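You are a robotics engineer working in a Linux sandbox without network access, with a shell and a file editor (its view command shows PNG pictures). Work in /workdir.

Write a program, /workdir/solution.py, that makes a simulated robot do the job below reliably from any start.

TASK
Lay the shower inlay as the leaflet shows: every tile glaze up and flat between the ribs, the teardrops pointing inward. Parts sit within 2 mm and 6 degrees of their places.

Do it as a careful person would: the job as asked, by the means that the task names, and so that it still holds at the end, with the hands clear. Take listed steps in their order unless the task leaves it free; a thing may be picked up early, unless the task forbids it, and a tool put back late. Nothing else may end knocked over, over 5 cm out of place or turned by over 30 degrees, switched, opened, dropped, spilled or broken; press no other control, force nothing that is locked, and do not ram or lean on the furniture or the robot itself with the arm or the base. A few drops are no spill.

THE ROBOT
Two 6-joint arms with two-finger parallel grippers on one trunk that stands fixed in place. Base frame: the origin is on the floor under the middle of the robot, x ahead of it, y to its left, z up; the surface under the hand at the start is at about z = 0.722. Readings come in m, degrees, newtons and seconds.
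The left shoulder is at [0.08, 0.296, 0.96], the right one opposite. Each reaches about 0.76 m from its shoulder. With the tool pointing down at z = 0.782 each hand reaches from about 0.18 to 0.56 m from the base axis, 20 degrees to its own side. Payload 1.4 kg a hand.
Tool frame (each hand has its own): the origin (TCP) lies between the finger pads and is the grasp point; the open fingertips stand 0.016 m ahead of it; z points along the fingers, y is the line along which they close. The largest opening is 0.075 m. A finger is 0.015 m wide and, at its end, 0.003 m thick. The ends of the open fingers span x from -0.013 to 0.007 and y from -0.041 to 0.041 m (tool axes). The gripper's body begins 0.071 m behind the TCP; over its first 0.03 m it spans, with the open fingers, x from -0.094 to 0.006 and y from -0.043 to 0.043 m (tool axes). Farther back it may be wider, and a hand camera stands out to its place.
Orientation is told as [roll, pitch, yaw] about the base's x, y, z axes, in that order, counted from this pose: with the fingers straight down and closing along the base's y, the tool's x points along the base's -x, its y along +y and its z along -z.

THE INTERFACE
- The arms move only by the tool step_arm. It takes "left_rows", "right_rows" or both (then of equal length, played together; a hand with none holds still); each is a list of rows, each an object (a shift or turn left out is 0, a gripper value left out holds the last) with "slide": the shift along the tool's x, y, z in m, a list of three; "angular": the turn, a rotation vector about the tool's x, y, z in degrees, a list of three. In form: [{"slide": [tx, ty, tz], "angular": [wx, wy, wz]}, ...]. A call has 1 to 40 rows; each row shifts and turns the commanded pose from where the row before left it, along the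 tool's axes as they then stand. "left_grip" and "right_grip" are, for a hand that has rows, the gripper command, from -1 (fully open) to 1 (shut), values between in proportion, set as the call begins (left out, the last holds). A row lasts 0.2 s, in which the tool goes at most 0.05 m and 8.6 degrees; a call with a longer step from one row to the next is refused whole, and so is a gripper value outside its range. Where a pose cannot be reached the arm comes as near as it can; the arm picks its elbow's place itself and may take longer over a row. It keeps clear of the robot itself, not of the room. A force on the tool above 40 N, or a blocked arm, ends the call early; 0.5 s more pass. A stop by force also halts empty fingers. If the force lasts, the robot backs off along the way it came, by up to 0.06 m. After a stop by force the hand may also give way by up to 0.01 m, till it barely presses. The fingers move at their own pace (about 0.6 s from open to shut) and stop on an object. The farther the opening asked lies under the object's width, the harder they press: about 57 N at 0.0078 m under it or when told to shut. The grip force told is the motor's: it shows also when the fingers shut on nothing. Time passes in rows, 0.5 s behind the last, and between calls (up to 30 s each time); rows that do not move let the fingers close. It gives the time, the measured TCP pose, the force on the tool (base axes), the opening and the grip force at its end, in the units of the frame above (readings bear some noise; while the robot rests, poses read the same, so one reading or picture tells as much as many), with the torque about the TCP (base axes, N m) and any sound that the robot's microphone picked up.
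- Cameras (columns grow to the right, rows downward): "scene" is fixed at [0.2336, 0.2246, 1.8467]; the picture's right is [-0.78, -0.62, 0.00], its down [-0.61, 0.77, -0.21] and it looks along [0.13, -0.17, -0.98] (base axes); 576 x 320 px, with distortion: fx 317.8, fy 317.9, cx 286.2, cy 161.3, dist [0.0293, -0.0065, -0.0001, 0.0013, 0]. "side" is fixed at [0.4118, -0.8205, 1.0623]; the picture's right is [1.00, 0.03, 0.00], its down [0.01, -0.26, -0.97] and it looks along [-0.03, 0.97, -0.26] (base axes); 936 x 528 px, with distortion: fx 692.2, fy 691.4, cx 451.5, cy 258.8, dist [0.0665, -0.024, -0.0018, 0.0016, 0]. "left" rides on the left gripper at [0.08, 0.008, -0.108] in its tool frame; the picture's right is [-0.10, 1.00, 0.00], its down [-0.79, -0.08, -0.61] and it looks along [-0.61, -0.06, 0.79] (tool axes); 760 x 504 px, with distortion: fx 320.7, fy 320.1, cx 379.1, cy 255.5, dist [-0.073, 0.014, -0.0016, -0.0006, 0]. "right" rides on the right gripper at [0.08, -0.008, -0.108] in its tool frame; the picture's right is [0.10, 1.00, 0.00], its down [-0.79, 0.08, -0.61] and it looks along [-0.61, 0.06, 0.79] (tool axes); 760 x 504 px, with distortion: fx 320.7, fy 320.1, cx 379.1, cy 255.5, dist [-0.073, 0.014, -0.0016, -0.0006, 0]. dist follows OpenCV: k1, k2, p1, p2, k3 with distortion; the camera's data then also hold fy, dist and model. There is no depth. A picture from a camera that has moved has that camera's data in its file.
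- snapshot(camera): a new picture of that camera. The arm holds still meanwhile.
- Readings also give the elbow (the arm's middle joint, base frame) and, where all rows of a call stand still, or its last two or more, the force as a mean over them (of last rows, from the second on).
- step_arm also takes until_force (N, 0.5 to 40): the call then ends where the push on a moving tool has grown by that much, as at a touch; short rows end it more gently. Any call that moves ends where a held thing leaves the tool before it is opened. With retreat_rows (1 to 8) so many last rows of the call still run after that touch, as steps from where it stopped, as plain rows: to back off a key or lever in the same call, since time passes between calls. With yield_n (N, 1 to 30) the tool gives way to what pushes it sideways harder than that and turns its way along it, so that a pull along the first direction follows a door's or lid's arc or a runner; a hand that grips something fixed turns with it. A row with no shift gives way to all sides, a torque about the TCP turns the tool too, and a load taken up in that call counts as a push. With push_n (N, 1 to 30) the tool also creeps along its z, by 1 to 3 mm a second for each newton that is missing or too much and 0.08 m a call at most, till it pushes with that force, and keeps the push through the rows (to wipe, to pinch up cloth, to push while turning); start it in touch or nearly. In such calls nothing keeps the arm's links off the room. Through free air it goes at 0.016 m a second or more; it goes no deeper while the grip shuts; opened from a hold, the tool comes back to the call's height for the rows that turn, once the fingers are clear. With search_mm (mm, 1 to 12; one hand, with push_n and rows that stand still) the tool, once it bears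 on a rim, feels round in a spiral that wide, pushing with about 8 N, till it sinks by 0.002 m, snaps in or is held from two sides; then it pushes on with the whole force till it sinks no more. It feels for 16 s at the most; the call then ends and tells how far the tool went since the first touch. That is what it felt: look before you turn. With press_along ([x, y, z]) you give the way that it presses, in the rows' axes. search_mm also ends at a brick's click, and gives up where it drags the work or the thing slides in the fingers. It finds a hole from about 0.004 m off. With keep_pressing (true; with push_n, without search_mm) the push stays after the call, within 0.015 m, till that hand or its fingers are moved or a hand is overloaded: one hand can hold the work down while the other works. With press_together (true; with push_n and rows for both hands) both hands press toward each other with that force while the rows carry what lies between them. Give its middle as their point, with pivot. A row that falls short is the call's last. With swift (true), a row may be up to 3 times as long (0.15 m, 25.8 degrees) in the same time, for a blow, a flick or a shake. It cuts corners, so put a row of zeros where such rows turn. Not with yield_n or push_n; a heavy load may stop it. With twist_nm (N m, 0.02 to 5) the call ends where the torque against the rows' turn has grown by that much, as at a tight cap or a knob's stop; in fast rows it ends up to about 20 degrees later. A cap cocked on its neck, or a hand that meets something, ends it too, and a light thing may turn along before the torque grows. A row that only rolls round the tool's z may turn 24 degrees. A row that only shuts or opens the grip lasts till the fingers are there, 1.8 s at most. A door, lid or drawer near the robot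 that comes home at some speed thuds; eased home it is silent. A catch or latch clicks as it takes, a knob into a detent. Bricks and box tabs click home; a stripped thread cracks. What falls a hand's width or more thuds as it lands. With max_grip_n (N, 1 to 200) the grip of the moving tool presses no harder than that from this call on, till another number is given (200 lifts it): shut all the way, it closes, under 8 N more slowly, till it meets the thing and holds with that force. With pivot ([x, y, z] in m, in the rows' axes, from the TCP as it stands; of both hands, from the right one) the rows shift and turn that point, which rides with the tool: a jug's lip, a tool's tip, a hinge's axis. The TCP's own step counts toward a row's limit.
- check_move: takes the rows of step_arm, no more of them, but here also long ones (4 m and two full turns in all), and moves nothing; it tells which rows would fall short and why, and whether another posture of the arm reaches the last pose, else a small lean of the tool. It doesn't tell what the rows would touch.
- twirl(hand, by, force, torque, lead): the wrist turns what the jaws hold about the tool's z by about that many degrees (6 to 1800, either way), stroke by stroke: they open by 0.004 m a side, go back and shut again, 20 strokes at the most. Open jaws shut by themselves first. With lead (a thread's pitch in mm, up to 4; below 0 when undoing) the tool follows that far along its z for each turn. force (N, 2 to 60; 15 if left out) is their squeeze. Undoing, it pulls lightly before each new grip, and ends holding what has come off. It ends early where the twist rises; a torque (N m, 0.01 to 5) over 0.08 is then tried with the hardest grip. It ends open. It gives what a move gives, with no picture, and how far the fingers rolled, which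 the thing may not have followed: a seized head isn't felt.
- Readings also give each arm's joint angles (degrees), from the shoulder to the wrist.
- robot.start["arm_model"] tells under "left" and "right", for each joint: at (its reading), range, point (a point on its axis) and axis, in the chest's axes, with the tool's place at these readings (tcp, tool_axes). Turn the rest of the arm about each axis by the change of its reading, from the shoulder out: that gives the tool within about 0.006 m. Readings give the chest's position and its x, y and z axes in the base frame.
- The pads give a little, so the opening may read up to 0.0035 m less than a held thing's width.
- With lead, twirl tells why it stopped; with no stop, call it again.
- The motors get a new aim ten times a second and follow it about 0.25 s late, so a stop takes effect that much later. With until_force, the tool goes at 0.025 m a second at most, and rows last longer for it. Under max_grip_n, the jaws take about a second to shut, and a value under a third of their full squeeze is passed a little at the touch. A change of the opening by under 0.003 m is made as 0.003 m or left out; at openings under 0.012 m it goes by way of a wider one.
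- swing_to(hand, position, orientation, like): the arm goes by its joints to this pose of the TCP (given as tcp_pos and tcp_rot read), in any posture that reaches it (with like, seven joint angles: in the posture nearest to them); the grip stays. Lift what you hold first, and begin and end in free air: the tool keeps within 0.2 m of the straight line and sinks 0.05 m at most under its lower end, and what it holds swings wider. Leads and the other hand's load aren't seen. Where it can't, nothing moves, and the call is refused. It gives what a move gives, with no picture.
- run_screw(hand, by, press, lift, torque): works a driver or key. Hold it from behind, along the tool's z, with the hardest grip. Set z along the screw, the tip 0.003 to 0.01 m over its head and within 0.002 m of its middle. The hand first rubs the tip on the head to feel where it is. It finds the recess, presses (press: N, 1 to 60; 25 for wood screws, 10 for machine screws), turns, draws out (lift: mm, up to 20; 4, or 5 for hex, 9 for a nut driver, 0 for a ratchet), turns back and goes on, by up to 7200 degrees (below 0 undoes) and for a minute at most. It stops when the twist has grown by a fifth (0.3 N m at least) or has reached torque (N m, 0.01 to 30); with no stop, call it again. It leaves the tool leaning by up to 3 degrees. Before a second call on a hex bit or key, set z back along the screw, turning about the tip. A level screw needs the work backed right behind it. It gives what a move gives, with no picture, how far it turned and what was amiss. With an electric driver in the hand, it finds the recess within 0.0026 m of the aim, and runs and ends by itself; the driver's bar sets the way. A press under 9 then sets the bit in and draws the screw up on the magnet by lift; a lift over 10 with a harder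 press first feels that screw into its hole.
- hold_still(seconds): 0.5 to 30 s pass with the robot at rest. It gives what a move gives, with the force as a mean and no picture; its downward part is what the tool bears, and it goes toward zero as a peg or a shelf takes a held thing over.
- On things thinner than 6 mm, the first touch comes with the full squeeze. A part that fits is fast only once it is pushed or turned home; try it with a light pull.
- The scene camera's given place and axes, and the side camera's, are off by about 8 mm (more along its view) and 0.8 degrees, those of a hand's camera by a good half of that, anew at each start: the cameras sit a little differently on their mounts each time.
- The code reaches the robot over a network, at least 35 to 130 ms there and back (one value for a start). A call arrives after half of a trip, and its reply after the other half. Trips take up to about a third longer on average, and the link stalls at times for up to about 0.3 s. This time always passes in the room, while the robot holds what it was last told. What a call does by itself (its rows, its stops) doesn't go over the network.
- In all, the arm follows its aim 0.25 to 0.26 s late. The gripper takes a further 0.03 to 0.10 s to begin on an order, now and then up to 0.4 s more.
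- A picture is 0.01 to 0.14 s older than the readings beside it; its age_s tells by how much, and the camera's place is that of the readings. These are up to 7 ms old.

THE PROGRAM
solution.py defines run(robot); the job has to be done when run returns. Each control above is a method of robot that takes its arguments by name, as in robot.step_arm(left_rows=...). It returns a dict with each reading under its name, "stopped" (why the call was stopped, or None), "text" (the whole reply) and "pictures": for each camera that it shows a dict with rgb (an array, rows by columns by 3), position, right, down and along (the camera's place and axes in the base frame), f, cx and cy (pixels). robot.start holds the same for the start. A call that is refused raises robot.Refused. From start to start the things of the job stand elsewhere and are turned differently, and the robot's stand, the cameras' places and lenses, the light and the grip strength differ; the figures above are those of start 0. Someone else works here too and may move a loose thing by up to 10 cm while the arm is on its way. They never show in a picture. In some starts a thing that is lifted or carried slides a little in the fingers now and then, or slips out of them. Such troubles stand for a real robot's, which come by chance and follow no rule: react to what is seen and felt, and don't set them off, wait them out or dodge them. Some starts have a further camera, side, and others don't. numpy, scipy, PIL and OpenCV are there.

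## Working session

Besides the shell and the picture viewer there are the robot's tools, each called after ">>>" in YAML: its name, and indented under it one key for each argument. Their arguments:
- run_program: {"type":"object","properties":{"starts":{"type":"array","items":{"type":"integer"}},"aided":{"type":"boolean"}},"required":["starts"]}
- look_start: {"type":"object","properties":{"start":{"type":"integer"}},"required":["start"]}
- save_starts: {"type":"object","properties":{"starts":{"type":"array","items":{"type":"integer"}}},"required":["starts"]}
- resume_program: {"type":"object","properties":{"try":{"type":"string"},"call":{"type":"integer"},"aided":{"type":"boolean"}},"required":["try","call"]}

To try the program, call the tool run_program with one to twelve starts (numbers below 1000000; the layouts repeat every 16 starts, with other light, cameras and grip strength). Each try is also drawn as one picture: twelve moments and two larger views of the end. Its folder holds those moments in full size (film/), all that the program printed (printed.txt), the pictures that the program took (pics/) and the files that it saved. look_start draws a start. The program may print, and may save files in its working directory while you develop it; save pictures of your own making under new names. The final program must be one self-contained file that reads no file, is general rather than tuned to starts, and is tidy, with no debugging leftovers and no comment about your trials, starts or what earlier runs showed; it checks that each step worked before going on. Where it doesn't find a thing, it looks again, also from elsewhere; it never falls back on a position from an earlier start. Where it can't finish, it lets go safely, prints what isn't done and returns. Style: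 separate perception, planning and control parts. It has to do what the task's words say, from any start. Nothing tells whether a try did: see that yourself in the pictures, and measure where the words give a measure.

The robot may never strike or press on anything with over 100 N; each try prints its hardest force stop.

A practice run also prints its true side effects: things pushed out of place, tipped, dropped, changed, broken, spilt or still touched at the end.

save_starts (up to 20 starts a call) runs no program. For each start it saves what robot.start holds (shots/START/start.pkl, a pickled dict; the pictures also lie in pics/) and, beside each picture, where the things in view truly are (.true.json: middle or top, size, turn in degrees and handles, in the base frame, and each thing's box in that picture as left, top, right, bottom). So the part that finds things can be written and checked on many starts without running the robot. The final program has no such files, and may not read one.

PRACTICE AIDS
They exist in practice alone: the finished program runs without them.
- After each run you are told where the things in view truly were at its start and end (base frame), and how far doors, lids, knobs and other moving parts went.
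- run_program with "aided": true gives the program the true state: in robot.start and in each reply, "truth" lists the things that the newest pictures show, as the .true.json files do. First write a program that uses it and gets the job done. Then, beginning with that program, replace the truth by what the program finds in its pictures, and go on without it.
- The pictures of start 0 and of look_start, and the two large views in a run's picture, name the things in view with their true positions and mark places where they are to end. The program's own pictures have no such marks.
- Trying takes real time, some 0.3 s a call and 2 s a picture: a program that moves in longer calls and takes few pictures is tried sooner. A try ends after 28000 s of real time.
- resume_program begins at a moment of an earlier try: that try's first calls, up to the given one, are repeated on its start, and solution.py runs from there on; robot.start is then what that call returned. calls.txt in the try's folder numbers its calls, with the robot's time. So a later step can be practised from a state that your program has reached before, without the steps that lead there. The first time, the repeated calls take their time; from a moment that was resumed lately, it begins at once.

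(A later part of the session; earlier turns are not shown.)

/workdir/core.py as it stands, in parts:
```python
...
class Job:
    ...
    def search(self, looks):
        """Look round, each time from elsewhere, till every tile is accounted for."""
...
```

```bash
cd /workdir && cat dev_common.py dev_s.py ev.py show.py c4.py c5.py a3.py; ls runs | tail -20
```

```text
import pickle,time,traceback
LOG=[]
np.set_printoptions(suppress=True,linewidth=200,precision=2)
U=np.r_[[57.3]*3,[1e3]*3]
OUT=[]
def P(*a):
    if not OUT: OUT.append(open('log.txt','w'))
    print(*a,file=OUT[0],flush=True)
def ang(T): return angles_of(T)/DEG
def rec(t): return (t.kind,t.pose,t.score,t.fallen)
_look=World.look
def look(self,hand,search=False):
    w0=hand.where();loose0=[rec(t) for t in self.loose];g0=hand.grip;t0=hand.reply['t'];dropped=set(self.handled)
    v=_look(self,hand,search)
    n=len(LOG)
    LOG.append(dict(side=hand.side,rgb=cv2.imencode('.jpg',v.rgb,[cv2.IMWRITE_JPEG_QUALITY,97,cv2.IMWRITE_JPEG_SAMPLING_FACTOR,cv2.IMWRITE_JPEG_SAMPLING_FACTOR_444])[1],hand=v.hand,start=w0,cov=v.covariance,mount=v.mount,opening=v.opening,tray=self.tray.pose,f=v.focal[0],fy=v.focal[1],cx=v.centre[0],cy=v.centre[1],dist=v.distortion,
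       loose=[rec(t) for t in self.loose],loose0=loose0,filled=[s.state=='seated' for s in self.slots],perched=[(i,s.tile.pose) for i,s in enumerate(self.slots) if s.state=='perched'],grip0=g0,load=hand.load and rec(hand.load),extra=[],dropped=dropped,reading=hand.calibration.reading))
    s=f'  #{n} {hand.side[0]} sure{int(v.sure)}{int(v.on_tray)} s{v.surprise:.0f}{" WAITED" if hand.reply["t"]!=t0 else ""} d{twist_between(w0,v.hand)*U} z{(v.hand[2,3]-TABLE)/MM:.1f} e{hand.arm.joints(hand.calibration.reading)[2]/DEG:.0f}'
    if hand.load:
        g=invert(v.hand)@hand.load.pose;s+=f' load {hand.load.score:.2f}/{hand.load.seen} g{g[:3,3]/MM}{ang(g)} w{hand.opening()/MM:.1f}'
    if search: s+=f' loose {len(self.loose)} missing {self.missing() or ""}'
    P(s);return v
World.look=look
_play=Hand._play
def play(self,aims,**o):
    ok=_play(self,aims,**o)
    if not ok: P('  !! play',self.side,self.reply['stopped'],[l[:200] for l in self.reply['text'].split('\n') if 'row' in l and not l.startswith('stopped')][:1],self.reading()[:3,3]/MM,np.array(self._read('force')))
    return ok
Hand._play=play
_adj=Hand.adjust
def adj(self,tw,*a,**k):
    ok=_adj(self,tw,*a,**k);P('    adjust',tw*U,'lag',twist_between(self.aim,self.reading())[3:]/MM,'F',np.array(self._read('force')));return ok
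Hand.adjust=adj
def save(robot): pickle.dump(dict(log=LOG,truth=robot.start.get('truth')),open('log.pkl','wb'))
_choose=Planner.choose
def choose(self,slots):
    t0=time.process_time();p=_choose(self,slots);dt=time.process_time()-t0
    if not np.isfinite(p.cost): P('NO PLAN',[str(s) for s in slots],[(t.kind,t.pose[:2,3]) for t in self.world.loose if t.kind in [s.kind for s in slots]],f'{dt:.1f}s')
    elif isinstance(p,Drag): P('PLAN drag',p.tile.kind+'!'*p.tile.fallen,p.hand.side,f'{p.cost:.2f}',p.tile.pose[:3,3]/MM,ang(p.tile.pose),'spot',apply(invert(p.tile.pose),p.contact[:3,3])/MM,'att',ang(p.contact),'way',p.way/MM,p.slot,f'{dt:.1f}s t',p.hand.reply['t'])
    else: P('PLAN take',p.tile.kind+'!'*p.tile.fallen,p.hand.side,f'{p.cost:.2f}',p.tile.pose[:3,3]/MM,ang(p.tile.pose),'grasp',ang(p.grasp),(p.grasp[:3,3]/MM).round(1),round(p.opening/MM,1),p.slot or p.goal[:2,3]/MM,f'{dt:.1f}s t',p.hand.reply['t'])
    return p
Planner.choose=choose
def _init(self,*a):
    Exception.__init__(self,*a);P('TROUBLE',*a)
Trouble.__init__=_init
_steer=Worker.steer
def steer(self,hand,stage,*a):
    ok=_steer(self,hand,stage,*a);e=invert(stage.pose@stage.point)@hand.load.pose@stage.point
    P('  steer',ok,'z',round(((stage.pose@stage.point)[2,3]-FLOOR)/MM,1),'err',e[:3,3]/MM,ang(e));return ok
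Worker.steer=steer
_take=Worker.take
def take(self,plan):
    _take(self,plan);h=plan.hand;P('  took',round(h.opening()/MM,1),h._read('finger_force'),'grip',h.grip[:3,3]/MM,ang(h.grip))
Worker.take=take
_weigh=Seating.weigh
def weigh(self,view):
    _weigh(self,view);self.txt=getattr(self,'txt','')+f' {self.lead():+.2f}/{self.misfits[-1]-self.misfits[:-1].min():.2f}'
Seating.weigh=weigh
_judge=World.judge
def judge(self,slot,S):
    _judge(self,slot,S);k=S.txt.count('/');r=invert(S.place)@(S.perched(99)).pose
    P('CHECK',slot,self.slots.index(slot),'filled' if slot.state=='seated' else 'NOT FILLED',len(LOG)-k,k,slot.state,S.txt,np.array(S.scores),np.array(S.turns)/DEG,*([] if slot.state=='seated' else [r[:3,3]/MM,ang(r)]))
World.judge=judge
_as=World._add_stray
def add_stray(self,t):
    _as(self,t);r=invert(self.tray.pose)@t.pose;P('STRAY',t.kind+'!'*t.fallen,r[:3,3]/MM,ang(r),f'{t.score:.2f}','loose' if t in self.loose else 'perched',len(LOG))
World._add_stray=add_stray
_insp=Job.inspect
def inspect(self):
    _insp(self);P('INSPECT',[self.world.slots.index(s) for s in self.world.having('unsure')])
Job.inspect=inspect
_fm=find_mount
def find_mount(v):
    r=_fm(v);P('MOUNT',round(r[1],2));return r
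_search=Job.search
def search(self,looks):
    _search(self,looks)
    if looks>20: report(self.world)
Job.search=search
def report(W):
    for t in W.loose: P('LOOSE',t.kind,*(t.pose[:2,3]).round(4),round(ang(t.pose)[0],1),round(t.range,2))
    P('TRAY',*W.tray.pose[:2,3].round(4),round(ang(W.tray.pose)[0],2),'missing',W.missing(),'looks',len(LOG))
_run=run
_finish=Job.finish
def finish(self):
    _finish(self);P('EMPTY',[str(s)+s.state for s in self.world.slots if s.state!='seated'],'t',max(h.clock() for h in self.hands))
Job.finish=finish
Job.SECONDS=2600
def run(robot):
    try: _run(robot)
    except Exception: P(traceback.format_exc())
    P('END cpu',round(time.process_time()),'looks',len(LOG))
    save(robot)
_mt=World._move_tray
def mt(self,seen):
    d=invert(self.tray.pose)@seen;P('TRAYMOVE',d[:3,3]/MM,ang(d));_mt(self,seen)
World._move_tray=mt
def work(self):
    self.prepare();self.complete(self.world.steps[0])
Job.work=work
def finish2(self):
    self.let_go();P('EMPTY',[str(s)+s.state for s in self.world.steps[0] if s.state!='seated'],'t',max(h.clock() for h in self.hands))
Job.finish=finish2
Job.SECONDS=900
import sys,re
run=sys.argv[1];lo,hi=(int(sys.argv[2]),int(sys.argv[3])) if len(sys.argv)>3 else (0,9999)
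n=0;last=None;rep=0;out=[]
for l in open(f'runs/{run}/log.txt'):
    m=re.match(r'  #(\d+)',l)
    if m: n=int(m[1]);continue
    if not lo<=n<=hi or l.startswith(('    adj','  steer True','  took','LOOSE','MOUNT','EMPTY')): continue
    l=re.sub(r'\s+',' ',l.strip());l=re.sub(r'(\d+\.\d)\d+',r'\1',l) if not l.startswith('CHECK') else l
    l=l.replace(' mm in the tray','').replace(' tile at','').replace('[ ','[').replace('TROUBLE','!').replace('PLAN ','')
    l=re.sub(r' [\d.]+s t (\d+)\.\d',r' t\1',l)
    key=l[:22]
    if key==last and not l.startswith(('take','drag','CHECK')): rep+=1;continue
    if rep: out[-1]+=f' x{rep+1}'
    last,rep=key,0;out.append(f'{n} {l[:150]}')
print('\n'.join(out))
from core import *
import pickle,sys
np.set_printoptions(suppress=True,linewidth=200,precision=2)
U=np.r_[[57.3]*3,[1e3]*3]
def load(run):
    D=pickle.load(open(f'runs/{run}/log.pkl','rb'));return D['log']
def mkview(e):
    e=dict(e);e['rgb']=cv2.imdecode(e['rgb'],1);return View(e,e['hand'],e['cov'],e['mount'],e['opening'])
def outline(im,v,kind,T,col,k=1,o0=(0,0)):
    t=Tile(kind,T);o=tile_outline(t.shape);n=20
    o=np.concatenate([np.linspace(a,b,n) for a,b in zip(o,np.roll(o,-1,0))])
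    p=v.pixels_of(apply(T,np.c_[o,np.full(len(o),t.height)]))
    cv2.polylines(im,[np.round(((p-o0+.5)*k-.5)*16).astype(np.int32)],True,col,1,cv2.LINE_AA,4)
def panel(e,n,crop=None,k=1,draw=True):
    v=mkview(e);x0,y0,w,h=crop or (0,0,760,504)
    im=cv2.resize(v.rgb[y0:y0+h,x0:x0+w],None,fx=k,fy=k,interpolation=cv2.INTER_CUBIC if k>1 else cv2.INTER_AREA)
    if draw:
        for kind,T,sc,*_ in e['loose']:
            if share_in_view(v,Tile(kind,T))>.1: outline(im,v,kind,T,(255,0,255) if sc>.6 else (0,255,255),k,(x0,y0))
        for kind,T,sc,*_ in e['extra']+([e['load']] if e['load'] else []): outline(im,v,kind,T,(255,0,0),k,(x0,y0))
    cv2.putText(im,str(n),(4,18),0,.6,(255,255,0),2);return im
if __name__=='__main__':
    L=load(sys.argv[1]);ns=[int(x) for x in sys.argv[2].split(',')];mode=sys.argv[3] if len(sys.argv)>3 else 'f'
    crop,k,c={'f':(None,.66,3),'c':((230,0,300,340),1.25,4),'z':((280,130,200,200),2,4),'F':(None,1,2)}[mode[0]]
    ims=[panel(L[n],n,crop,k,'n' not in mode) for n in ns];c=min(c,len(ims))
    while len(ims)%c: ims.append(ims[0]*0)
    cv2.imwrite('tmp/v.png',np.vstack([np.hstack(ims[i:i+c]) for i in range(0,len(ims),c)])[...,::-1])
# zoom on the near end of a held strip with model edges
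from show import *
ims=[]
for a in sys.argv[1:]:
    run,ns=a.split(':');L=load(run if '_' in run else '020_start'+run)
    for n in map(int,ns.split(',')):
        e=L[n];v=mkview(e);T=e['load'][1];end=np.sign((invert(T)@v.camera())[0,3])
        tip=apply(T,(end*.1125,0,.012));c=v.pixels_of(tip);h=45;k=190/h
        M=np.array([[1/k,0,c[0]-h],[0,1/k,c[1]-h]])
        im=cv2.warpAffine(v.rgb,M,(380,380),flags=cv2.INTER_CUBIC|cv2.WARP_INVERSE_MAP)
        bodies=[Tile('green',T),Body(TRAY_MODEL,e['tray'])];E=Edges(v,bodies,[])
        for q,o in zip((v.project(E.points)-c+h)*k,E.owner): cv2.circle(im,tuple(np.round(q).astype(int)),1,(255,0,0) if o==0 else (0,255,255),-1)
        for zz in (0,.0143):
            for yy in (-.0071,.0071):
                q=(v.pixels_of(apply(T,(end*.1125,yy,zz)))-c+h)*k;cv2.drawMarker(im,tuple(np.round(q).astype(int)),(255,0,255),cv2.MARKER_CROSS,9,1)
        r=apply(invert(e['tray'])@T,(end*.1125,0,0))/MM
        cv2.putText(im,f'{run}:{n} {r.round(1)}',(4,14),0,.45,(255,255,0),1);ims.append(im)
c=4
while len(ims)%c: ims.append(ims[0]*0)
cv2.imwrite('tmp/v.png',np.vstack([np.hstack(ims[i:i+c]) for i in range(0,len(ims),c)])[...,::-1])
from show import *
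import re
for run in sys.argv[1].split(','):
    run='020_start'+run if len(run)<4 else run;L=load(run);txt=open(f'runs/{run}/log.txt').read()
    lag={int(m[2]):np.array(m[1].split(),float) for m in re.finditer(r'lag \[([^\]]*)\] F [^\n]*\n  #(\d+)',txt)}
    line='';prev=None;cnt=0
    for n,e in enumerate(L[:int(sys.argv[2])]):
        if not(e['load'] and e['load'][0]=='green'):
            if line: print(line);line=''
            continue
        T=e['load'][1];g=invert(e['hand'])@T;end=np.sign(invert(g)[0,3]);R=invert(e['tray'])@T
        r=apply(R,(end*.1125,0,0))/MM;far=apply(R,(-end*.1125,0,0))/MM
        if abs(abs(r[0])-94)>8 or r[2]>10: continue
        if not line:
            f=invert(g)[:3,3]/MM;line=f'{run[9:]}:{n} {e["side"][0]} lean{np.degrees(np.arcsin(g[2,0]*end)):.0f} f({abs(f[0]):.0f},{f[2]:.1f}) roll{np.degrees(R[2,1]):.0f}:';cnt=0
        cnt+=1
        if cnt<=7: line+=f' ({abs(r[0])-94.1:+.1f} {abs(r[1]):.1f} {r[2]:.1f}|{far[2]:.0f} L{-lag.get(n,np.zeros(3))[1]*np.sign(r[1]):.0f})'
    if line: print(line)
from show import *
import re,time,core
def checks(run):
    t=open(f'runs/{run}/log.txt').read()
    for m in re.finditer(r'CHECK .* tray (\d+) (filled|NOT FILLED) (\d+) (\d+)',t): yield int(m[1]),m[2],range(int(m[3]),int(m[3])+int(m[4]))
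def world(e,skip=None):
    W=World();W.tray=Body(TRAY_MODEL,e['tray'])
    for i,(s,f) in enumerate(zip(W.slots,e['filled'])): (W.expect(s),setattr(s,'state','seated')) if f and i!=skip else None
    W.loose=[Tile(r[0],r[1],fallen=len(r)>3 and r[3]) for r in e['loose']]
    return W
def located(e,W):
    v=mkview(e)
    marks=[Body(TRAY_MODEL,e['tray'])]+[t.twin(spread=W.LAID) for t in W.laid() if share_in_view(v,t)>0]
    v.bodies=marks+[t.twin(spread=W.LOOSE) for t in W.loose if share_in_view(v,t)>.2]
    fit(v,v.bodies,reaches=(3,2),hold_camera=True);v.on_tray=agree(marks);v.sure=agree(v.bodies);return v
if __name__=='__main__':
  for run in sys.argv[1].split(','):
    run='017_start'+run if len(run)<3 else run;L=load(run)
    for si,res,ns in checks(run):
        if str(si) not in sys.argv[2].split(',') and not (sys.argv[2]=='d' and si>=14) and not (sys.argv[2]=='o' and si<14): continue
        W=world(L[ns[0]],si);s=W.slots[si];t0=time.time();S=Seating(s.kind,W.place_of(s),W.bodies());txt=''
        for n in ns:
            S.weigh(located(L[n],W));txt+=f' {S.lead():+.2f}/{S.misfits[-1]-S.misfits[:-1].min():.2f}'
        print(run[9:],si,s.kind[:3],res[:3],ns[0],txt,np.array(S.scores),int(S.is_there()),S.wrong_turn() or '',f'{time.time()-t0:.1f}s' if si<2 else '')
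020_start34
020_start35
020_start36
020_start37
020_start38
020_start39
020_start40
020_start41
021_start30
021_start31
021_start33
021_start37
021_start38
021_start39
021_start40
021_start43
021_start45
021_start46
021_start47
021_start49
```

```bash
cd /workdir && for s in 30 31 33 37 38 39 40 43 45 46 47 49; do python c5.py 021_start$s 200; done 2>&1 | cut -c1-260
```

```text
30:19 l lean31 f(91,8.5) roll-0: (+6.6 478.9 2.9|-2 L-0) (+6.6 479.1 -7.6|-13 L1)
30:30 l lean0 f(50,5.4) roll0: (-1.0 106.8 5.0|19 L-0) (-0.1 107.0 3.6|18 L-0) (+0.0 112.1 1.6|18 L3) (-0.2 112.8 3.0|5 L3)
30:44 l lean21 f(78,8.1) roll8: (-0.9 105.6 4.9|20 L-2) (-0.1 111.7 2.7|22 L4) (+0.2 111.9 4.1|20 L4) (+0.3 112.0 4.2|20 L4) (+0.7 112.5 3.8|6 L3)
31:23 r lean5 f(66,10.8) roll0: (-0.8 107.3 4.5|20 L-1) (-1.0 112.3 2.0|23 L5) (-1.2 112.5 3.4|19 L5) (-1.0 113.0 2.8|3 L5)
31:36 l lean15 f(77,12.8) roll11: (-0.2 105.7 6.8|21 L-2) (-0.6 105.8 5.8|20 L-2) (-0.4 111.5 5.0|23 L4) (-0.4 111.5 5.1|23 L3) (-0.3 111.5 4.9|21 L3) (-0.2 111.7 4.7|5 L3)
33:17 l lean1 f(49,11.2) roll0: (+0.7 108.3 6.5|18 L0) (+0.7 108.3 6.5|18 L-1) (+0.6 108.2 6.0|19 L-1) (+0.4 108.0 5.4|20 L-1) (+1.5 107.2 4.4|24 L6) (+1.0 108.0 6.4|21 L6) (+0.5 108.2 6.6|20 L5)
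33:61 r lean20 f(76,8.3) roll-12: (-0.1 104.8 2.4|15 L-3) (-0.0 113.0 2.2|22 L5) (-0.1 113.4 4.6|19 L4) (+0.4 113.2 4.3|20 L4) (+0.0 113.9 3.0|3 L5)
37:14 l lean10 f(62,9.3) roll0: (-0.7 107.4 3.6|18 L-3) (-0.8 111.3 0.9|22 L5) (-1.0 111.6 1.9|18 L5) (-1.2 112.2 1.7|2 L5)
37:30 r lean5 f(63,2.1) roll-8: (-0.5 108.0 5.9|21 L-1) (-0.3 107.8 5.1|20 L-2) (+0.3 107.7 3.9|25 L6) (+0.6 112.9 3.6|15 L2) (+0.8 113.2 5.8|7 L2)
38:16 l lean20 f(91,8.8) roll8: (-0.4 103.7 3.4|19 L-3) (-0.4 112.2 4.1|25 L4) (-0.3 112.5 3.7|20 L4) (-0.4 112.4 3.7|20 L4) (-0.3 112.4 3.6|20 L4) (-0.7 112.8 3.5|4 L4)
38:39 r lean6 f(64,7.1) roll0: (+0.4 106.1 1.6|16 L-2) (+0.4 112.0 0.4|20 L5) (+0.1 112.2 1.5|18 L4) (-0.2 112.7 3.1|4 L4)
39:22 l lean35 f(75,8.2) roll-0: (+0.6 450.3 -1.4|-5 L-0) (-4.3 453.3 -8.3|-12 L1)
39:31 l lean-5 f(51,7.6) roll-0: (+0.4 109.8 3.8|18 L-1) (-0.5 112.8 0.4|19 L4) (-0.8 113.5 1.7|4 L3)
39:40 l lean30 f(90,9.3) roll0: (-2.8 451.3 -2.0|-5 L-0) (-3.3 452.0 -8.3|-12 L2)
39:49 l lean-5 f(51,6.1) roll4: (-0.1 107.2 3.7|19 L-0) (-0.4 113.0 2.3|19 L4) (+0.6 113.6 3.5|7 L4)
40:21 r lean0 f(51,9.0) roll0: (+0.3 108.7 2.8|16 L0) (+0.6 112.1 -0.1|16 L3) (-0.6 112.8 1.9|4 L3)
40:40 l lean-14 f(54,6.3) roll-8: (-0.8 108.9 4.0|19 L2) (+0.5 112.6 0.9|18 L5) (+0.6 113.3 3.8|6 L5)
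43:21 r lean-10 f(53,8.4) roll-12: (+0.3 108.4 4.6|21 L2) (+0.9 113.3 6.4|24 L5) (+0.8 113.3 3.9|6 L6)
43:36 l lean-5 f(51,7.3) roll0: (-0.4 108.5 4.6|19 L0) (+0.5 112.9 0.4|18 L4) (-0.0 113.5 1.7|4 L4)
45:23 l lean5 f(51,15.8) roll0: (-0.3 107.4 5.3|20 L-2) (-0.4 107.4 3.8|19 L-2) (-0.0 123.8 1.4|16 L-2) (-2.0 121.4 2.5|10 L1) (-1.4 122.1 3.5|2 L1) (-1.2 122.0 3.3|2 L1)
45:61 r lean10 f(77,7.8) roll-12: (+0.3 107.4 4.6|19 L-3) (+0.6 113.8 3.7|25 L4) (+0.6 114.0 3.8|19 L4) (+0.5 114.1 3.9|19 L4) (+0.5 114.5 5.7|7 L4) (+0.5 114.5 4.0|5 L4)
45:93 r lean-5 f(51,7.3) roll-0: (-0.8 108.7 3.4|18 L-4) (-0.6 112.4 0.1|21 L5) (-0.6 112.6 0.1|16 L4) (-0.6 113.3 2.8|3 L4)
46:23 l lean-6 f(52,9.3) roll-0: (-0.2 108.2 3.5|19 L-1) (+0.3 112.4 1.2|19 L3) (-0.2 112.9 0.3|4 L3)
46:35 l lean22 f(75,8.6) roll-8: (+0.5 105.4 7.4|23 L-2) (+0.6 105.3 4.3|20 L-2) (+0.8 114.8 2.4|24 L5) (+0.6 115.0 3.8|20 L5) (+0.7 115.5 4.0|4 L4)
47:18 r lean6 f(47,11.5) roll0: (+0.0 108.3 5.6|19 L-1) (+0.0 108.3 5.5|19 L-1) (-0.1 105.4 6.8|19 L-2) (-0.1 105.2 6.0|21 L-0) (+0.4 105.1 3.7|24 L7) (-0.5 106.7 0.9|16 L6) (-0.9 108.1 3.3|5 L6)
47:59 l lean15 f(78,8.3) roll-12: (+1.2 106.0 9.3|25 L-1) (+1.6 105.4 7.8|24 L-1) (+1.5 105.0 7.8|23 L0) (+0.8 104.7 7.4|23 L-0) (+0.9 104.6 7.3|23 L0) (+0.9 104.6 7.3|23 L1) (+0.9 104.6 7.1|24 L2)
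47:109 l lean5 f(95,11.1) roll0: (-0.1 105.9 4.2|18 L-2) (+0.5 110.9 1.1|20 L4) (-0.3 111.1 1.7|16 L4) (-0.4 111.5 1.9|4 L3)
49:16 l lean-0 f(50,11.7) roll-0: (-0.7 107.5 3.7|19 L-2) (-0.1 111.7 0.1|20 L3) (-0.1 111.9 0.1|16 L3) (-0.6 113.7 -0.8|1 L2)
49:36 r lean20 f(76,8.0) roll-12: (-1.0 104.9 4.1|18 L-5) (-1.2 113.5 4.7|24 L1) (+0.1 113.9 7.3|21 L1) (+0.8 113.8 5.0|19 L1) (+0.8 114.0 8.6|12 L2) (-0.3 114.3 3.2|3 L1)
```

```bash
cd /workdir && python ev.py 021_start47 | head -70
```

```text
12 TRAY 0.5 0.0 -3.9 missing set() looks 13
12 take green right 5.5 [660.6 -59.3 722. ] [98.2 -0. 0. ] grasp [0. 5. -26.] [-49.3 -0.5 8.5] 27.2 green (-94, 0) t153
28 CHECK green (-94, 0) 1 NOT FILLED 26 3 perched -0.10/0.57 -0.51/1.86 -1.05/3.07 [0.66 0.96 0.8 ] [0.51 0.3 0.34] [4.5 0. 4.8] [-0. 2.45 0. ]
28 drag green left 0.4 [407.4 59.4 739.2 ] [86.0 2.4 0. ] spot [45. 0. 16.] att [-29.2 -0. 0. ] way [-0.4 -6.4] green (-94, 0) t136
34 CHECK green (-94, 0) 1 NOT FILLED 32 3 perched -0.83/1.54 -0.86/2.36 -1.43/4.13 [1. 1. 1.] [0.32 0.19 0.31] [2.2 0. 4.74] [-0. 2.42 0. ]
34 drag green left 0.4 [407.2 57.1 739.1] [86.0 2.4 0. ] spot [45. 0. 16.] att [-29.5 -0. 0. ] way [-0.2 -4.1] green (-94, 0) t248
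40 CHECK green (-94, 0) 1 NOT FILLED 38 3 perched -0.83/1.61 -0.80/2.22 -1.42/4.00 [1. 1. 0.98] [0.19 0.16 0.24] [2.2 0. 4.74] [-0. 2.42 0. ]
40 drag green left 0.4 [407.2 57.1 739.1] [86.0 2.4 0. ] spot [45. 0. 16.] att [-29.5 -0. 0. ] way [-0.2 -4.1] green (-94, 0) t273
46 CHECK green (-94, 0) 1 NOT FILLED 44 3 perched -0.84/1.64 -0.85/2.38 -1.41/4.07 [0.99 1. 0.99] [0.21 0.13 0.22] [2.2 0. 4.74] [-0. 2.42 0. ]
46 drag green left 0.4 [407.2 57.1 739.1] [86.0 2.4 0. ] spot [45. 0. 16.] att [-29.5 -0. 0. ] way [-0.2 -4.1] green (-94, 0) t299
52 CHECK green (-94, 0) 1 NOT FILLED 50 3 empty -0.85/1.63 -0.81/2.22 -1.46/4.01 [1. 1. 0.99] [0.19 0.15 0.23] [2.2 0. 4.74] [-0. 2.42 0. ]
52 take green left 5.2 [407.2 57.1 739.1] [86.0 2.4 0. ] grasp [180. 15. 0.] [77.4 -0. 9.5] 27.2 green (94, 0) t324
61 steer False z 4.5 err [-1.1 -2.3 2.7] [0.0 0.1 -0.6]
61 ! the tile did not come to its place
67 steer False z 4.5 err [-1.5 -1.5 2.2] [-0.1 -0.2 -0.7]
67 ! the tile did not come to its place
73 steer False z 4.5 err [-1.3 -2.0 2.6] [0.0 -0.1 -0.3]
73 ! the tile did not come to its place
78 take green left 1.3 [602.2 467.3 722. ] [-44.9 -0. 0. ] grasp [-0. -0. 8.] [-50.6 0.1 8.5] 27.2 green (-94, 0) t406
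82 !! play left stopped in row 6 (left hand): the held thing left the tool; the commanded pose is now the measured one [] [534.5 494.2 783.2] [1.6 0.7 -0
82 ! the left hand did not get there
88 take green left 6.7 [713.4 305.8 722. ] [66.2 -0. 0. ] grasp [0. 10. -26.] [-63.2 -0.5 8.5] 27.2 green (-94, 0) t475
91 !! play left stopped in row 7 (left hand): the held thing left the tool; the commanded pose is now the measured one [] [675.9 247.7 777.2] [-0.3 0.5 -
91 ! the left hand did not get there
97 take green left 7.3 [718.5 295.2 722. ] [63.1 -0. 0. ] grasp [0. 10. -26.] [-63.2 -0.5 8.5] 27.2 green (-94, 0) t564
97 STRAY green [39. 396.3 -4.8 ] [140.1 -0.9 44.2] 0.8 loose 98
98 ! the tile is not where it was
99 take green left 8.3 [567.3 441.0 729.6 ] [136.1 -0.9 44.2] grasp [180. 40. 21.] [44.4 -0.9 7.1] 27.2 [510.9 528.4] t600
99 STRAY green! [46.0 423.1 -12.2] [141.0 -1.7 1.5] 0.8 loose 100
100 ! the tile is not where it was
100 take green left 7.9 [718.3 295.3 722. ] [63.2 -0. 0. ] grasp [0. 5. -26.] [-94.3 -0.9 7.6] 23.2 green (-94, 0) t612
115 CHECK green (-94, 0) 1 NOT FILLED 113 3 perched -0.29/0.72 -0.53/1.81 -0.98/2.62 [0.99 1. 0.97] [0.44 -0.06 -0.15] [0. -2.2 2.07] [0. 0. -16.96]
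115 drag green left 0.4 [409.2 54.8 736.4] [86.0 0. -16.9] spot [0. -2.8 16. ] att [-35.2 -0. 0. ] way [-4.0 0.2] green (-94, 0) t677
123 CHECK green (-94, 0) 1 NOT FILLED 121 3 perched -0.11/1.33 -0.52/2.15 -0.54/2.92 [0.65 0.86 0.84] [0.19 -0.26 -0.02] [0. -2.2 2.07] [0. 0. -16.96]
123 drag green left 0.4 [409.2 54.8 736.4] [86.0 0. -16.9] spot [0. -2.8 16. ] att [-35.2 -0. 0. ] way [-4.0 0.2] green (-94, 0) t709
129 CHECK green (-94, 0) 1 NOT FILLED 127 3 perched +0.13/1.21 -0.27/1.89 -0.29/2.65 [0.63 0.92 0.82] [0.23 -0.28 -0.01] [0. -2.2 2.07] [0. 0. -16.96]
129 drag green left 0.4 [409.2 54.8 736.4] [86.0 0. -16.9] spot [0. -2.8 16. ] att [-35.2 -0. 0. ] way [-4.0 0.2] green (-94, 0) t737
136 CHECK green (-94, 0) 1 NOT FILLED 134 3 perched -0.13/1.39 -0.54/2.28 -0.99/3.27 [0.95 0.8 1. ] [-0.04 -0.24 -0.03] [0. -2.2 2.07] [0. 0. -16.96]
136 drag green left 0.4 [409.2 54.8 736.4] [86.0 0. -16.9] spot [0. -2.8 16. ] att [-35.2 -0. 0. ] way [-4.0 0.2] green (-94, 0) t763
143 CHECK green (-94, 0) 1 filled 143 1 seated +0.15/1.23 [0.73] [0.17]
143 take green! left 8.4 [576.5 467.6 722. ] [134.0 -0. 0. ] grasp [180. 5. 0.] [49.3 -0. 9.5] 27.2 [579.0 460.3] t781
144 ! the tile is not where it was
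150 NO ['green (94, 0)', 'green (-94, 0)'] [] 0.0s
150 ! no tile can be had
156 NO ['green (94, 0)', 'green (-94, 0)'] [] 0.0s
156 ! no tile can be had
156 END cpu 137 looks 157
```

```bash
cd /workdir && awk '/#13 /,/#26 /' runs/021_start47/log.txt | cut -c1-220; echo; awk '/#14 /,/#28 /' runs/021_start33/log.txt | cut -c1-220
```

```text
  #13 r sure11 s12 d[-0.02 -0.1   0.1  -3.21  0.13 -0.88] z53.5 e19 loose 20 missing 
  #14 r sure11 s3 d[-0.09  0.07  0.12 -1.41 -0.28  0.2 ] z24.4 e17
    adjust [  0.09   0.28   0.26   0.64   1.63 -15.88] lag [-0.14  0.3   1.52] F [-2.7 -0.8  0.1]
  #15 r sure11 s7 d[-0.06  0.13  0.12 -1.51 -0.86 -0.44] z7.8 e15
  took 14.3 39.2 grip [ 46.64   0.   -19.64] [ 0.05 -4.99 -0.56]
  #16 r sure11 s8 d[-0.33 -0.1  -0.14  0.17 -3.73 -0.5 ] z56.3 e62 load 0.90/108 g[ 46.02  -0.22 -16.3 ][ 0.17 -5.26 -0.53] w13.6
    adjust [  1.    -0.12  -0.02  -0.55   6.31 -13.68] lag [-0.85 -1.4   0.98] F [ 0.8  0.1 -1. ]
  #17 r sure11 s3 d[ 0.01  0.03 -0.02  0.12 -2.03 -0.11] z41.7 e63 load 0.94/121 g[ 46.02  -0.22 -16.3 ][ 0.17 -5.26 -0.53] w13.6
  steer True z 13.0 err [-0.65 -0.74 -0.14] [ 0.09 -0.06 -0.04]
    adjust [ 0.   -0.   -0.06 -0.7   0.49 -9.32] lag [-0.55 -1.17  1.8 ] F [-0.8 -0.4  1.7]
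  #18 r sure11 s1 d[ 0.03 -0.03 -0.05 -0.36 -0.96  0.15] z33.5 e64 load 0.90/125 g[ 45.63  -0.64 -16.15][-0.5  -5.73 -0.52] w13.3
    adjust [ 0.   -0.    0.37 -0.26  0.22 -2.43] lag [-0.59 -1.19  3.72] F [-0.3 -1.5  5.2]
  #19 r sure11 s3 d[ 0.03 -0.04 -0.07  0.18 -1.18  0.3 ] z33.5 e64 load 0.89/127 g[ 45.63  -0.64 -16.15][-0.5  -5.73 -0.52] w13.3
    adjust [-0.    0.    0.38 -0.26  0.21 -2.41] lag [-0.5  -1.67  5.53] F [1.9 1.4 9.1]
  #20 r sure11 s3 d[ 0.06 -0.08  0.    0.03 -0.77  0.48] z33.5 e64 load 0.92/127 g[ 48.54  -0.91 -16.2 ][-0.59 -6.23 -0.5 ] w13.3
    adjust [ 0.57  0.06  0.43 -0.49 -2.58  0.6 ] lag [ 1.   -0.35  5.31] F [1.9 1.9 8.3]
  #21 r sure11 s5 d[ 0.01 -0.    0.18 -0.9   0.31  0.17] z33.5 e66 load 0.86/120 g[ 48.54  -0.91 -16.2 ][-0.59 -6.23 -0.5 ] w13.3
  steer True z 3.0 err [3.03 0.08 2.75] [-0.4  -0.04 -0.44]
    adjust [-0.02 -0.04 -0.01  0.08 -8.64 -0.2 ] lag [1.26 7.19 4.28] F [0.7 0.1 1.8]
  #22 r sure11 s7 d[ 0.32  0.02  0.06 -0.76  0.51 -0.05] z31.9 e67 load 0.87/120 g[ 48.29  -1.32 -16.04][-1.07 -6.74 -0.49] w13.3
    adjust [-1.55  0.06  0.5  -0.21  0.42 -1.67] lag [0.98 6.16 1.77] F [-1.6 -0.8  0.8]
  #23 r sure11 s6 d[ 0.24 -0.08 -0.07  0.62 -0.72 -0.17] z27.6 e66 load 0.96/122 g[ 48.29  -1.32 -16.04][-1.07 -6.74 -0.49] w13.3
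  steer True z 3.0 err [ 5.64 -0.45 -2.48] [-0.35  0.26  0.3 ]
    adjust [-3.59 -0.03  0.24 -0.59  0.82 -3.89] lag [1.2  5.83 4.46] F [2.  2.9 5.6]
  #24 r sure11 s1 d[ 0.16  0.06 -0.1   0.02 -0.98 -0.01] z26.8 e61 load 0.99/122 g[ 47.93  -0.88 -15.98][-0.73 -6.48 -0.51] w13.3
    adjust [-0.    0.   -0.12 -0.46  0.03 -1.22] lag [1.09 5.87 4.99] F [1.4 1.9 8.7]
  #25 r sure11 s1 d[ 0.1  -0.06 -0.05  0.16 -1.05  0.42] z26.8 e62 load 0.94/121 g[ 47.93  -0.88 -15.98][-0.73 -6.48 -0.51] w13.3
  steer True z 1.6 err [ 4.29 -0.83  1.87] [ 0.16  0.39 -0.03]
  #26 r sure11 s4 d[-0.13  0.11  0.11 -0.72 -1.76 -0.8 ] z60.9 e60

  #14 l sure11 s1 d[-0.12  0.06 -0.02  0.54 -1.21  0.07] z9.2 e21
  took 13.7 36.7 grip [ 49.58   0.   -14.65] [-0.    0.19  0.55]
  #15 l sure11 s4 d[ 0.21 -0.09  0.04  1.12  1.44 -0.76] z54.0 e67 load 0.93/116 g[ 48.73   0.17 -11.81][ 0.01 -0.02  0.54] w13.4
    adjust [ -0.     0.     0.1   -0.7   -2.76 -12.49] lag [-0.83 -0.69  1.62] F [ 0.4 -0.4 -0.2]
  #16 l sure11 s2 d[-0.07  0.04  0.05  1.56  0.27 -0.58] z42.2 e68 load 0.87/123 g[ 48.73   0.17 -11.81][ 0.01 -0.02  0.54] w13.4
  steer True z 13.0 err [0.04 0.12 1.2 ] [ 0.15 -0.53  0.34]
    adjust [ -0.    -0.    -0.12  -0.5   -0.01 -10.64] lag [-1.2  -0.01  2.85] F [ 0.  -1.2  5.8]
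  #17 l sure11 s1 d[-0.04 -0.04  0.02  1.22 -0.68  0.19] z33.4 e69 load 0.94/123 g[ 49.03   0.7  -11.69][ 0.56 -0.59  0.48] w13.4
    adjust [-0.7   0.32 -0.5   0.19  0.11 -2.58] lag [-0.6   1.15  4.73] F [-1.4 -0.5  7.2]
  #18 l sure11 s9 d[ 0.02 -0.08 -0.16  0.39 -1.46  0.57] z33.4 e69 load 0.92/125 g[ 49.03   0.7  -11.69][ 0.56 -0.59  0.48] w13.4
    adjust [-0.67  0.19 -0.49  0.14  0.11  0.74] lag [-0.76  1.13  3.97] F [-0.8 -1.4  6.6]
  #19 l sure11 s2 d[-0.02 -0.03 -0.    0.99 -0.65  0.16] z33.3 e69 load 0.86/125 g[ 49.03   0.7  -11.69][ 0.56 -0.59  0.48] w13.4
    adjust [ 0.    0.   -0.41  0.12  0.02  0.  ] lag [-0.89  1.08  3.83] F [ 0.2 -2.   7.3]
  #20 l sure11 s1 d[ 0.01  0.05  0.03  1.01 -0.53  0.05] z33.2 e70 load 0.78/125 g[ 49.03   0.7  -11.69][ 0.56 -0.59  0.48] w13.4
  steer True z 3.0 err [ 0.34 -0.6   2.4 ] [ 0.38 -0.17  0.03]
    adjust [-0.02  0.05  0.01 -0.17  8.2  -0.16] lag [-0.65 -6.11  3.48] F [ 1.4 -3.8  7.4]
  #21 l sure11 s8 d[-0.22  0.13  0.01  0.42 -1.87 -0.16] z33.0 e71 load 0.76/120 g[ 49.35   1.16 -11.66][ 1.44 -1.07  0.44] w13.4
    adjust [ 1.39  0.01 -0.97  0.02 -0.39 -1.5 ] lag [-0.87 -5.96  4.96] F [-2.2 -0.1 10.3]
  #22 l sure11 s5 d[-0.19  0.08  0.14  1.34 -0.65  0.22] z32.9 e70 load 0.93/123 g[ 48.93   1.7  -11.53][ 1.62 -1.6   0.4 ] w13.4
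    adjust [ 0.   -0.   -1.01 -0.38  0.01  0.  ] lag [-0.5  -5.31  4.77] F [-2.3 -0.1 10.1]
  #23 l sure11 s3 d[-0.17  0.06  0.05  1.16 -1.13  0.13] z33.0 e70 load 0.92/124 g[ 48.93   1.7  -11.53][ 1.62 -1.6   0.4 ] w13.4
    adjust [-0.   -0.   -0.45 -0.15  0.    0.  ] lag [ 1.59 -5.37  1.75] F [-0.2 -1.1  4.6]
  #24 l sure11 s3 d[-0.02  0.    0.18  1.74 -0.15 -0.39] z29.6 e71 load 0.95/107 g[ 48.57   1.49 -11.38][ 1.66 -1.74  0.42] w13.4
    adjust [-0.    0.    0.44 -2.56  0.06  0.  ] lag [ 2.91 -5.91  2.25] F [-1.2  1.1  2.5]
  #25 l sure11 s9 d[-0.16 -0.14  0.17  2.39  0.22 -0.41] z29.8 e72 load 0.91/108 g[ 48.57   1.49 -11.38][ 1.66 -1.74  0.42] w13.4
    adjust [ 0.    0.    0.41 -2.46  0.06  0.  ] lag [ 5.02 -6.35  2.26] F [0.4 0.7 3.8]
  #26 l sure11 s5 d[-0.09 -0.06  0.16  1.93  0.13 -0.24] z29.8 e72 load 0.85/107 g[ 48.57   1.49 -11.38][ 1.66 -1.74  0.42] w13.4
    adjust [-0.07  1.19  0.33 -2.15  0.08  0.14] lag [ 7.36 -5.76  2.24] F [ 0.7 -1.1  1.8]
  #27 l sure11 s7 d[ 0.   -0.19 -0.01  1.41 -0.89 -0.12] z29.8 e71 load 0.88/107 g[ 48.57   1.49 -11.38][ 1.66 -1.74  0.42] w13.4
  steer False z 3.0 err [2.81 2.93 0.97] [-0.46 -0.48  0.7 ]
TROUBLE the tile did not come to its place
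  #28 l sure11 s14 d[ 0.27  0.31 -0.16 -0.37 -0.06 -1.06] z49.2 e70 load 0.94/125 g[ 48.54   1.06 -11.37][ 1.11 -1.46  0.46] w13.3
```

```bash
cd /workdir && python c4.py 021_start47:18,20,22,24 021_start33:17,20,21,23
```

```text
(no output)
```

View /workdir/tmp/v.png

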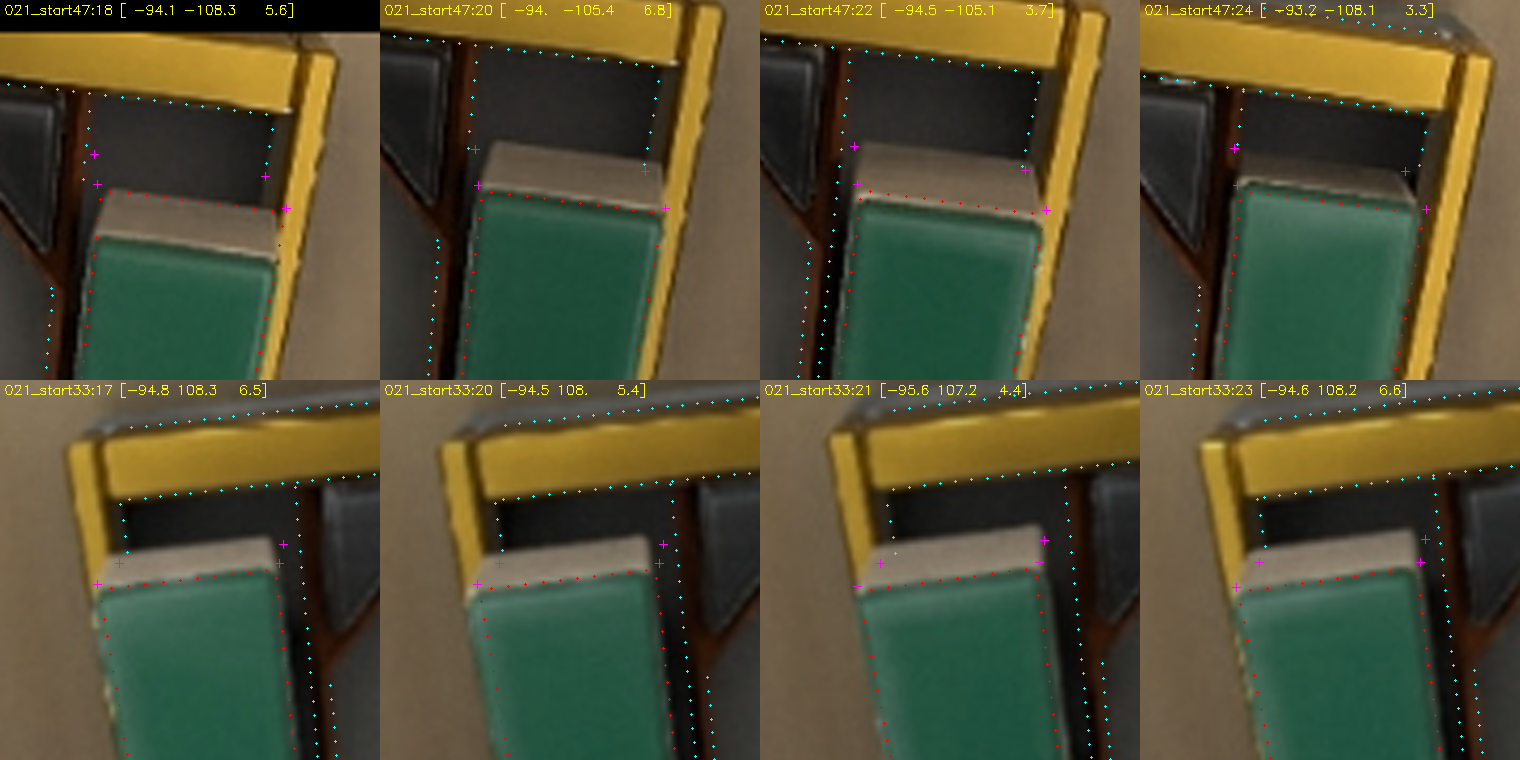

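```bash
cd /workdir && python - <<'E'
import re,glob
for f in sorted(glob.glob('runs/02[01]_start*/log.txt')):
    cur=None
    for l in open(f):
        if l.startswith('PLAN take green'):
            m=re.search(r'grasp \[([^\]]*)\]',l);cur=[round(float(x)) for x in m[1].split()],('slot' if 'tile at' in l else 'table'),l.split()[3];tr=0
        elif l.startswith('PLAN drag green'): cur='drag';tr=0
        elif l.startswith('TROUBLE') and cur: tr+=1
        elif l.startswith('CHECK green') and cur!='drag':
            print(f[5:16].replace('_start',':'),cur,'troubles',tr,re.sub(r'.*tray \d+ ','',l.strip())[:90])
E
```

```text
020:30 ([180, -15, 26], 'slot', 'left') troubles 0 filled 26 2 seated  +0.11/0.52 +0.86/2.12 [0.77 1.  ] [-0.29  0.04]
020:30 ([0, 20, 0], 'slot', 'left') troubles 0 filled 98 1 seated  +0.26/1.02 [0.99] [-0.02]
020:31 ([0, 5, -26], 'slot', 'right') troubles 0 filled 26 2 seated  +0.08/0.38 +0.53/1.81 [1. 1.] [ 0.01 -0.06]
020:31 ([0, 20, -15], 'slot', 'left') troubles 2 filled 89 3 seated  +0.13/1.16 +0.13/1.16 +0.13/1.16 [0.94] [0.24]
020:32 ([0, -15, 0], 'slot', 'left') troubles 0 filled 22 2 seated  +0.12/0.24 +0.27/1.56 [1.   0.94] [-0.17  0.  ]
020:32 ([0, 10, 8], 'slot', 'left') troubles 0 filled 39 1 seated  +0.17/0.60 [0.98] [0.08]
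020:33 ([180, 0, 26], 'slot', 'left') troubles 0 filled 21 2 seated  +0.06/0.35 +0.74/2.03 [0.99 0.99] [0.02 0.07]
020:33 ([0, 20, 0], 'slot', 'right') troubles 1 filled 56 2 seated  +0.14/0.92 +0.39/2.01 [0.92 0.95] [-0.46 -0.02]
020:34 ([180, -5, 8], 'slot', 'left') troubles 0 filled 20 2 seated  +0.10/0.31 +0.70/1.58 [0.99 1.  ] [0.16 0.24]
020:34 ([0, 0, -21], 'slot', 'right') troubles 0 filled 34 2 seated  +0.08/0.55 +0.38/1.45 [1.   0.92] [-0.01 -0.1 ]
020:35 ([0, -5, 0], 'slot', 'left') troubles 0 filled 22 1 seated  +0.16/0.34 [0.95] [0.07]
020:35 ([180, 5, -15], 'slot', 'right') troubles 0 filled 42 2 seated  +0.09/0.48 +0.37/1.59 [0.96 0.99] [0.05 0.11]
020:36 ([0, -10, -15], 'slot', 'left') troubles 0 filled 19 1 seated  +0.22/0.28 [0.99] [0.07]
020:36 ([0, 0, 0], 'slot', 'right') troubles 0 filled 34 2 seated  +0.14/0.40 +0.68/1.33 [1.   0.95] [ 0.03 -0.02]
020:37 ([0, 10, 15], 'slot', 'left') troubles 1 filled 25 2 seated  +0.10/0.30 +0.40/1.59 [1.   0.99] [-0.22 -0.09]
020:37 ([0, 15, -15], 'slot', 'right') troubles 0 filled 45 1 seated  +0.19/0.86 [0.98] [-0.13]
020:38 ([0, 20, 0], 'slot', 'left') troubles 0 filled 19 2 seated  +0.14/0.79 +0.58/1.65 [0.99 1.  ] [-0.  0.]
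020:38 ([0, 5, 0], 'slot', 'right') troubles 2 filled 182 1 seated  +0.16/0.48 [0.74] [-0.06]
020:38 ([0, 5, 0], 'slot', 'right') troubles 7 NOT FILLED 457 3 empty  +0.02/0.16 +0.06/0.18 +0.03/-0.28 [0.9  0.57 0.32] [ 0.11  0.2  -0
020:38 ([180, -5, 0], 'slot', 'left') troubles 0 filled 472 2 seated  -0.15/0.24 +0.76/1.50 [0.93 1.  ] [-0.16  0.02]
020:39 ([0, 0, 0], 'slot', 'left') troubles 0 filled 137 3 seated  +0.08/0.27 +0.08/0.27 +0.18/0.50 [0.97 1.  ] [-0.33 -0.61]
020:39 ([0, -5, 0], 'slot', 'left') troubles 0 filled 158 3 seated  +0.06/0.32 +0.06/0.32 +0.22/1.10 [0.98 1.  ] [-0.05  0.01]
020:40 ([0, 0, 0], 'slot', 'right') troubles 0 filled 26 2 seated  +0.07/0.39 +0.68/1.53 [1.   0.96] [ 0.07 -0.13]
020:40 ([180, 5, 15], 'slot', 'left') troubles 0 filled 54 2 seated  +0.14/0.78 +0.33/1.70 [0.89 0.97] [-0.21 -0.05]
020:41 ([0, -5, 0], 'slot', 'right') troubles 0 filled 22 1 seated  +0.16/0.28 [1.] [0.09]
020:41 ([180, -5, 0], 'slot', 'left') troubles 0 filled 33 2 seated  +0.11/0.37 +0.71/1.75 [0.99 0.95] [0.08 0.18]
021:30 ([0, 0, 0], 'slot', 'left') troubles 0 filled 34 2 seated  +0.11/0.57 +0.58/2.16 [0.9 1. ] [0.15 0.13]
021:30 ([0, 20, 26], 'slot', 'left') troubles 0 filled 49 1 seated  +0.17/1.04 [0.99] [0.01]
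021:31 ([0, 5, -26], 'slot', 'right') troubles 0 filled 27 2 seated  +0.10/0.40 +0.53/1.68 [1.   0.99] [ 0.05 -0.02]
021:31 ([0, 15, -26], 'slot', 'left') troubles 0 NOT FILLED 42 3 perched  -1.10/1.16 -2.38/1.53 -3.52/2.32 [0.93 1.   0.99] [ 0.18 -0.26  0
021:33 ([0, 0, 26], 'slot', 'left') troubles 1 filled 35 2 seated  +0.15/0.48 +0.61/2.05 [1.   0.99] [-0.18  0.04]
021:33 ([0, 20, 0], 'slot', 'right') troubles 0 filled 66 2 seated  +0.12/0.99 +0.22/2.09 [0.92 0.86] [-0.29  0.  ]
021:37 ([0, 10, 15], 'slot', 'left') troubles 0 filled 18 2 seated  +0.10/0.39 +0.46/1.73 [1. 1.] [-0.11  0.03]
021:37 ([0, 5, -21], 'slot', 'right') troubles 0 filled 35 2 seated  +0.10/0.70 +0.79/1.64 [0.82 0.98] [ 0.23 -0.09]
021:38 ([0, 20, 0], 'slot', 'left') troubles 0 filled 22 2 seated  +0.14/0.91 +0.49/1.68 [0.93 1.  ] [-0.07  0.09]
021:38 ([180, 5, -15], 'slot', 'right') troubles 0 filled 43 2 seated  +0.09/0.31 +0.52/1.33 [0.99 0.99] [ 0.05 -0.21]
021:39 ([0, -5, 0], 'slot', 'left') troubles 0 filled 34 2 seated  +0.12/0.39 +0.42/1.77 [0.95 0.96] [-0.23 -0.  ]
021:39 ([0, -5, 0], 'slot', 'left') troubles 0 filled 52 2 seated  +0.05/0.31 +0.74/1.38 [0.99 1.  ] [-0.26 -0.21]
021:40 ([0, 0, 0], 'slot', 'right') troubles 0 filled 24 1 seated  +0.17/0.32 [0.99] [0.06]
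021:40 ([0, -15, -15], 'slot', 'left') troubles 2 filled 43 2 seated  +0.10/0.59 +0.17/1.59 [0.94 1.  ] [-0.04  0.01]
021:43 ([180, -10, 15], 'slot', 'right') troubles 0 filled 24 1 seated  +0.25/0.96 [1.] [-0.09]
021:43 ([180, -5, 0], 'slot', 'left') troubles 0 filled 39 2 seated  +0.10/0.46 +0.51/2.00 [0.99 1.  ] [-0.07  0.05]
021:45 ([0, 5, 26], 'slot', 'left') troubles 0 NOT FILLED 29 3 perched  +0.05/0.32 -0.51/0.95 -0.42/1.30 [0.58 0.73 0.96] [-0.35 -0.8  -0
021:45 ([0, 10, 0], 'slot', 'right') troubles 0 filled 67 1 seated  +0.21/0.66 [1.] [-0.25]
021:45 ([0, -5, 0], 'slot', 'right') troubles 0 filled 97 2 seated  +0.08/0.41 +0.70/1.52 [1. 1.] [0.14 0.06]
021:46 ([0, -5, 0], 'slot', 'left') troubles 0 filled 26 2 seated  +0.12/0.21 +0.47/1.71 [0.96 0.97] [-0.26  0.04]
021:46 ([180, 20, 26], 'slot', 'left') troubles 0 filled 40 1 seated  +0.25/0.65 [0.95] [0.03]
021:47 ([0, 5, -26], 'slot', 'right') troubles 0 NOT FILLED 26 3 perched  -0.10/0.57 -0.51/1.86 -1.05/3.07 [0.66 0.96 0.8 ] [0.51 0.3  0.34
021:47 ([0, 5, -26], 'slot', 'left') troubles 0 NOT FILLED 113 3 perched  -0.29/0.72 -0.53/1.81 -0.98/2.62 [0.99 1.   0.97] [ 0.44 -0.06 -
021:49 ([0, 0, 26], 'slot', 'left') troubles 0 filled 20 2 seated  +0.13/0.37 +0.50/1.83 [0.93 0.99] [0.   0.03]
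021:49 ([0, 20, 0], 'slot', 'right') troubles 0 filled 42 1 seated  +0.29/0.88 [0.95] [-0.14]
```

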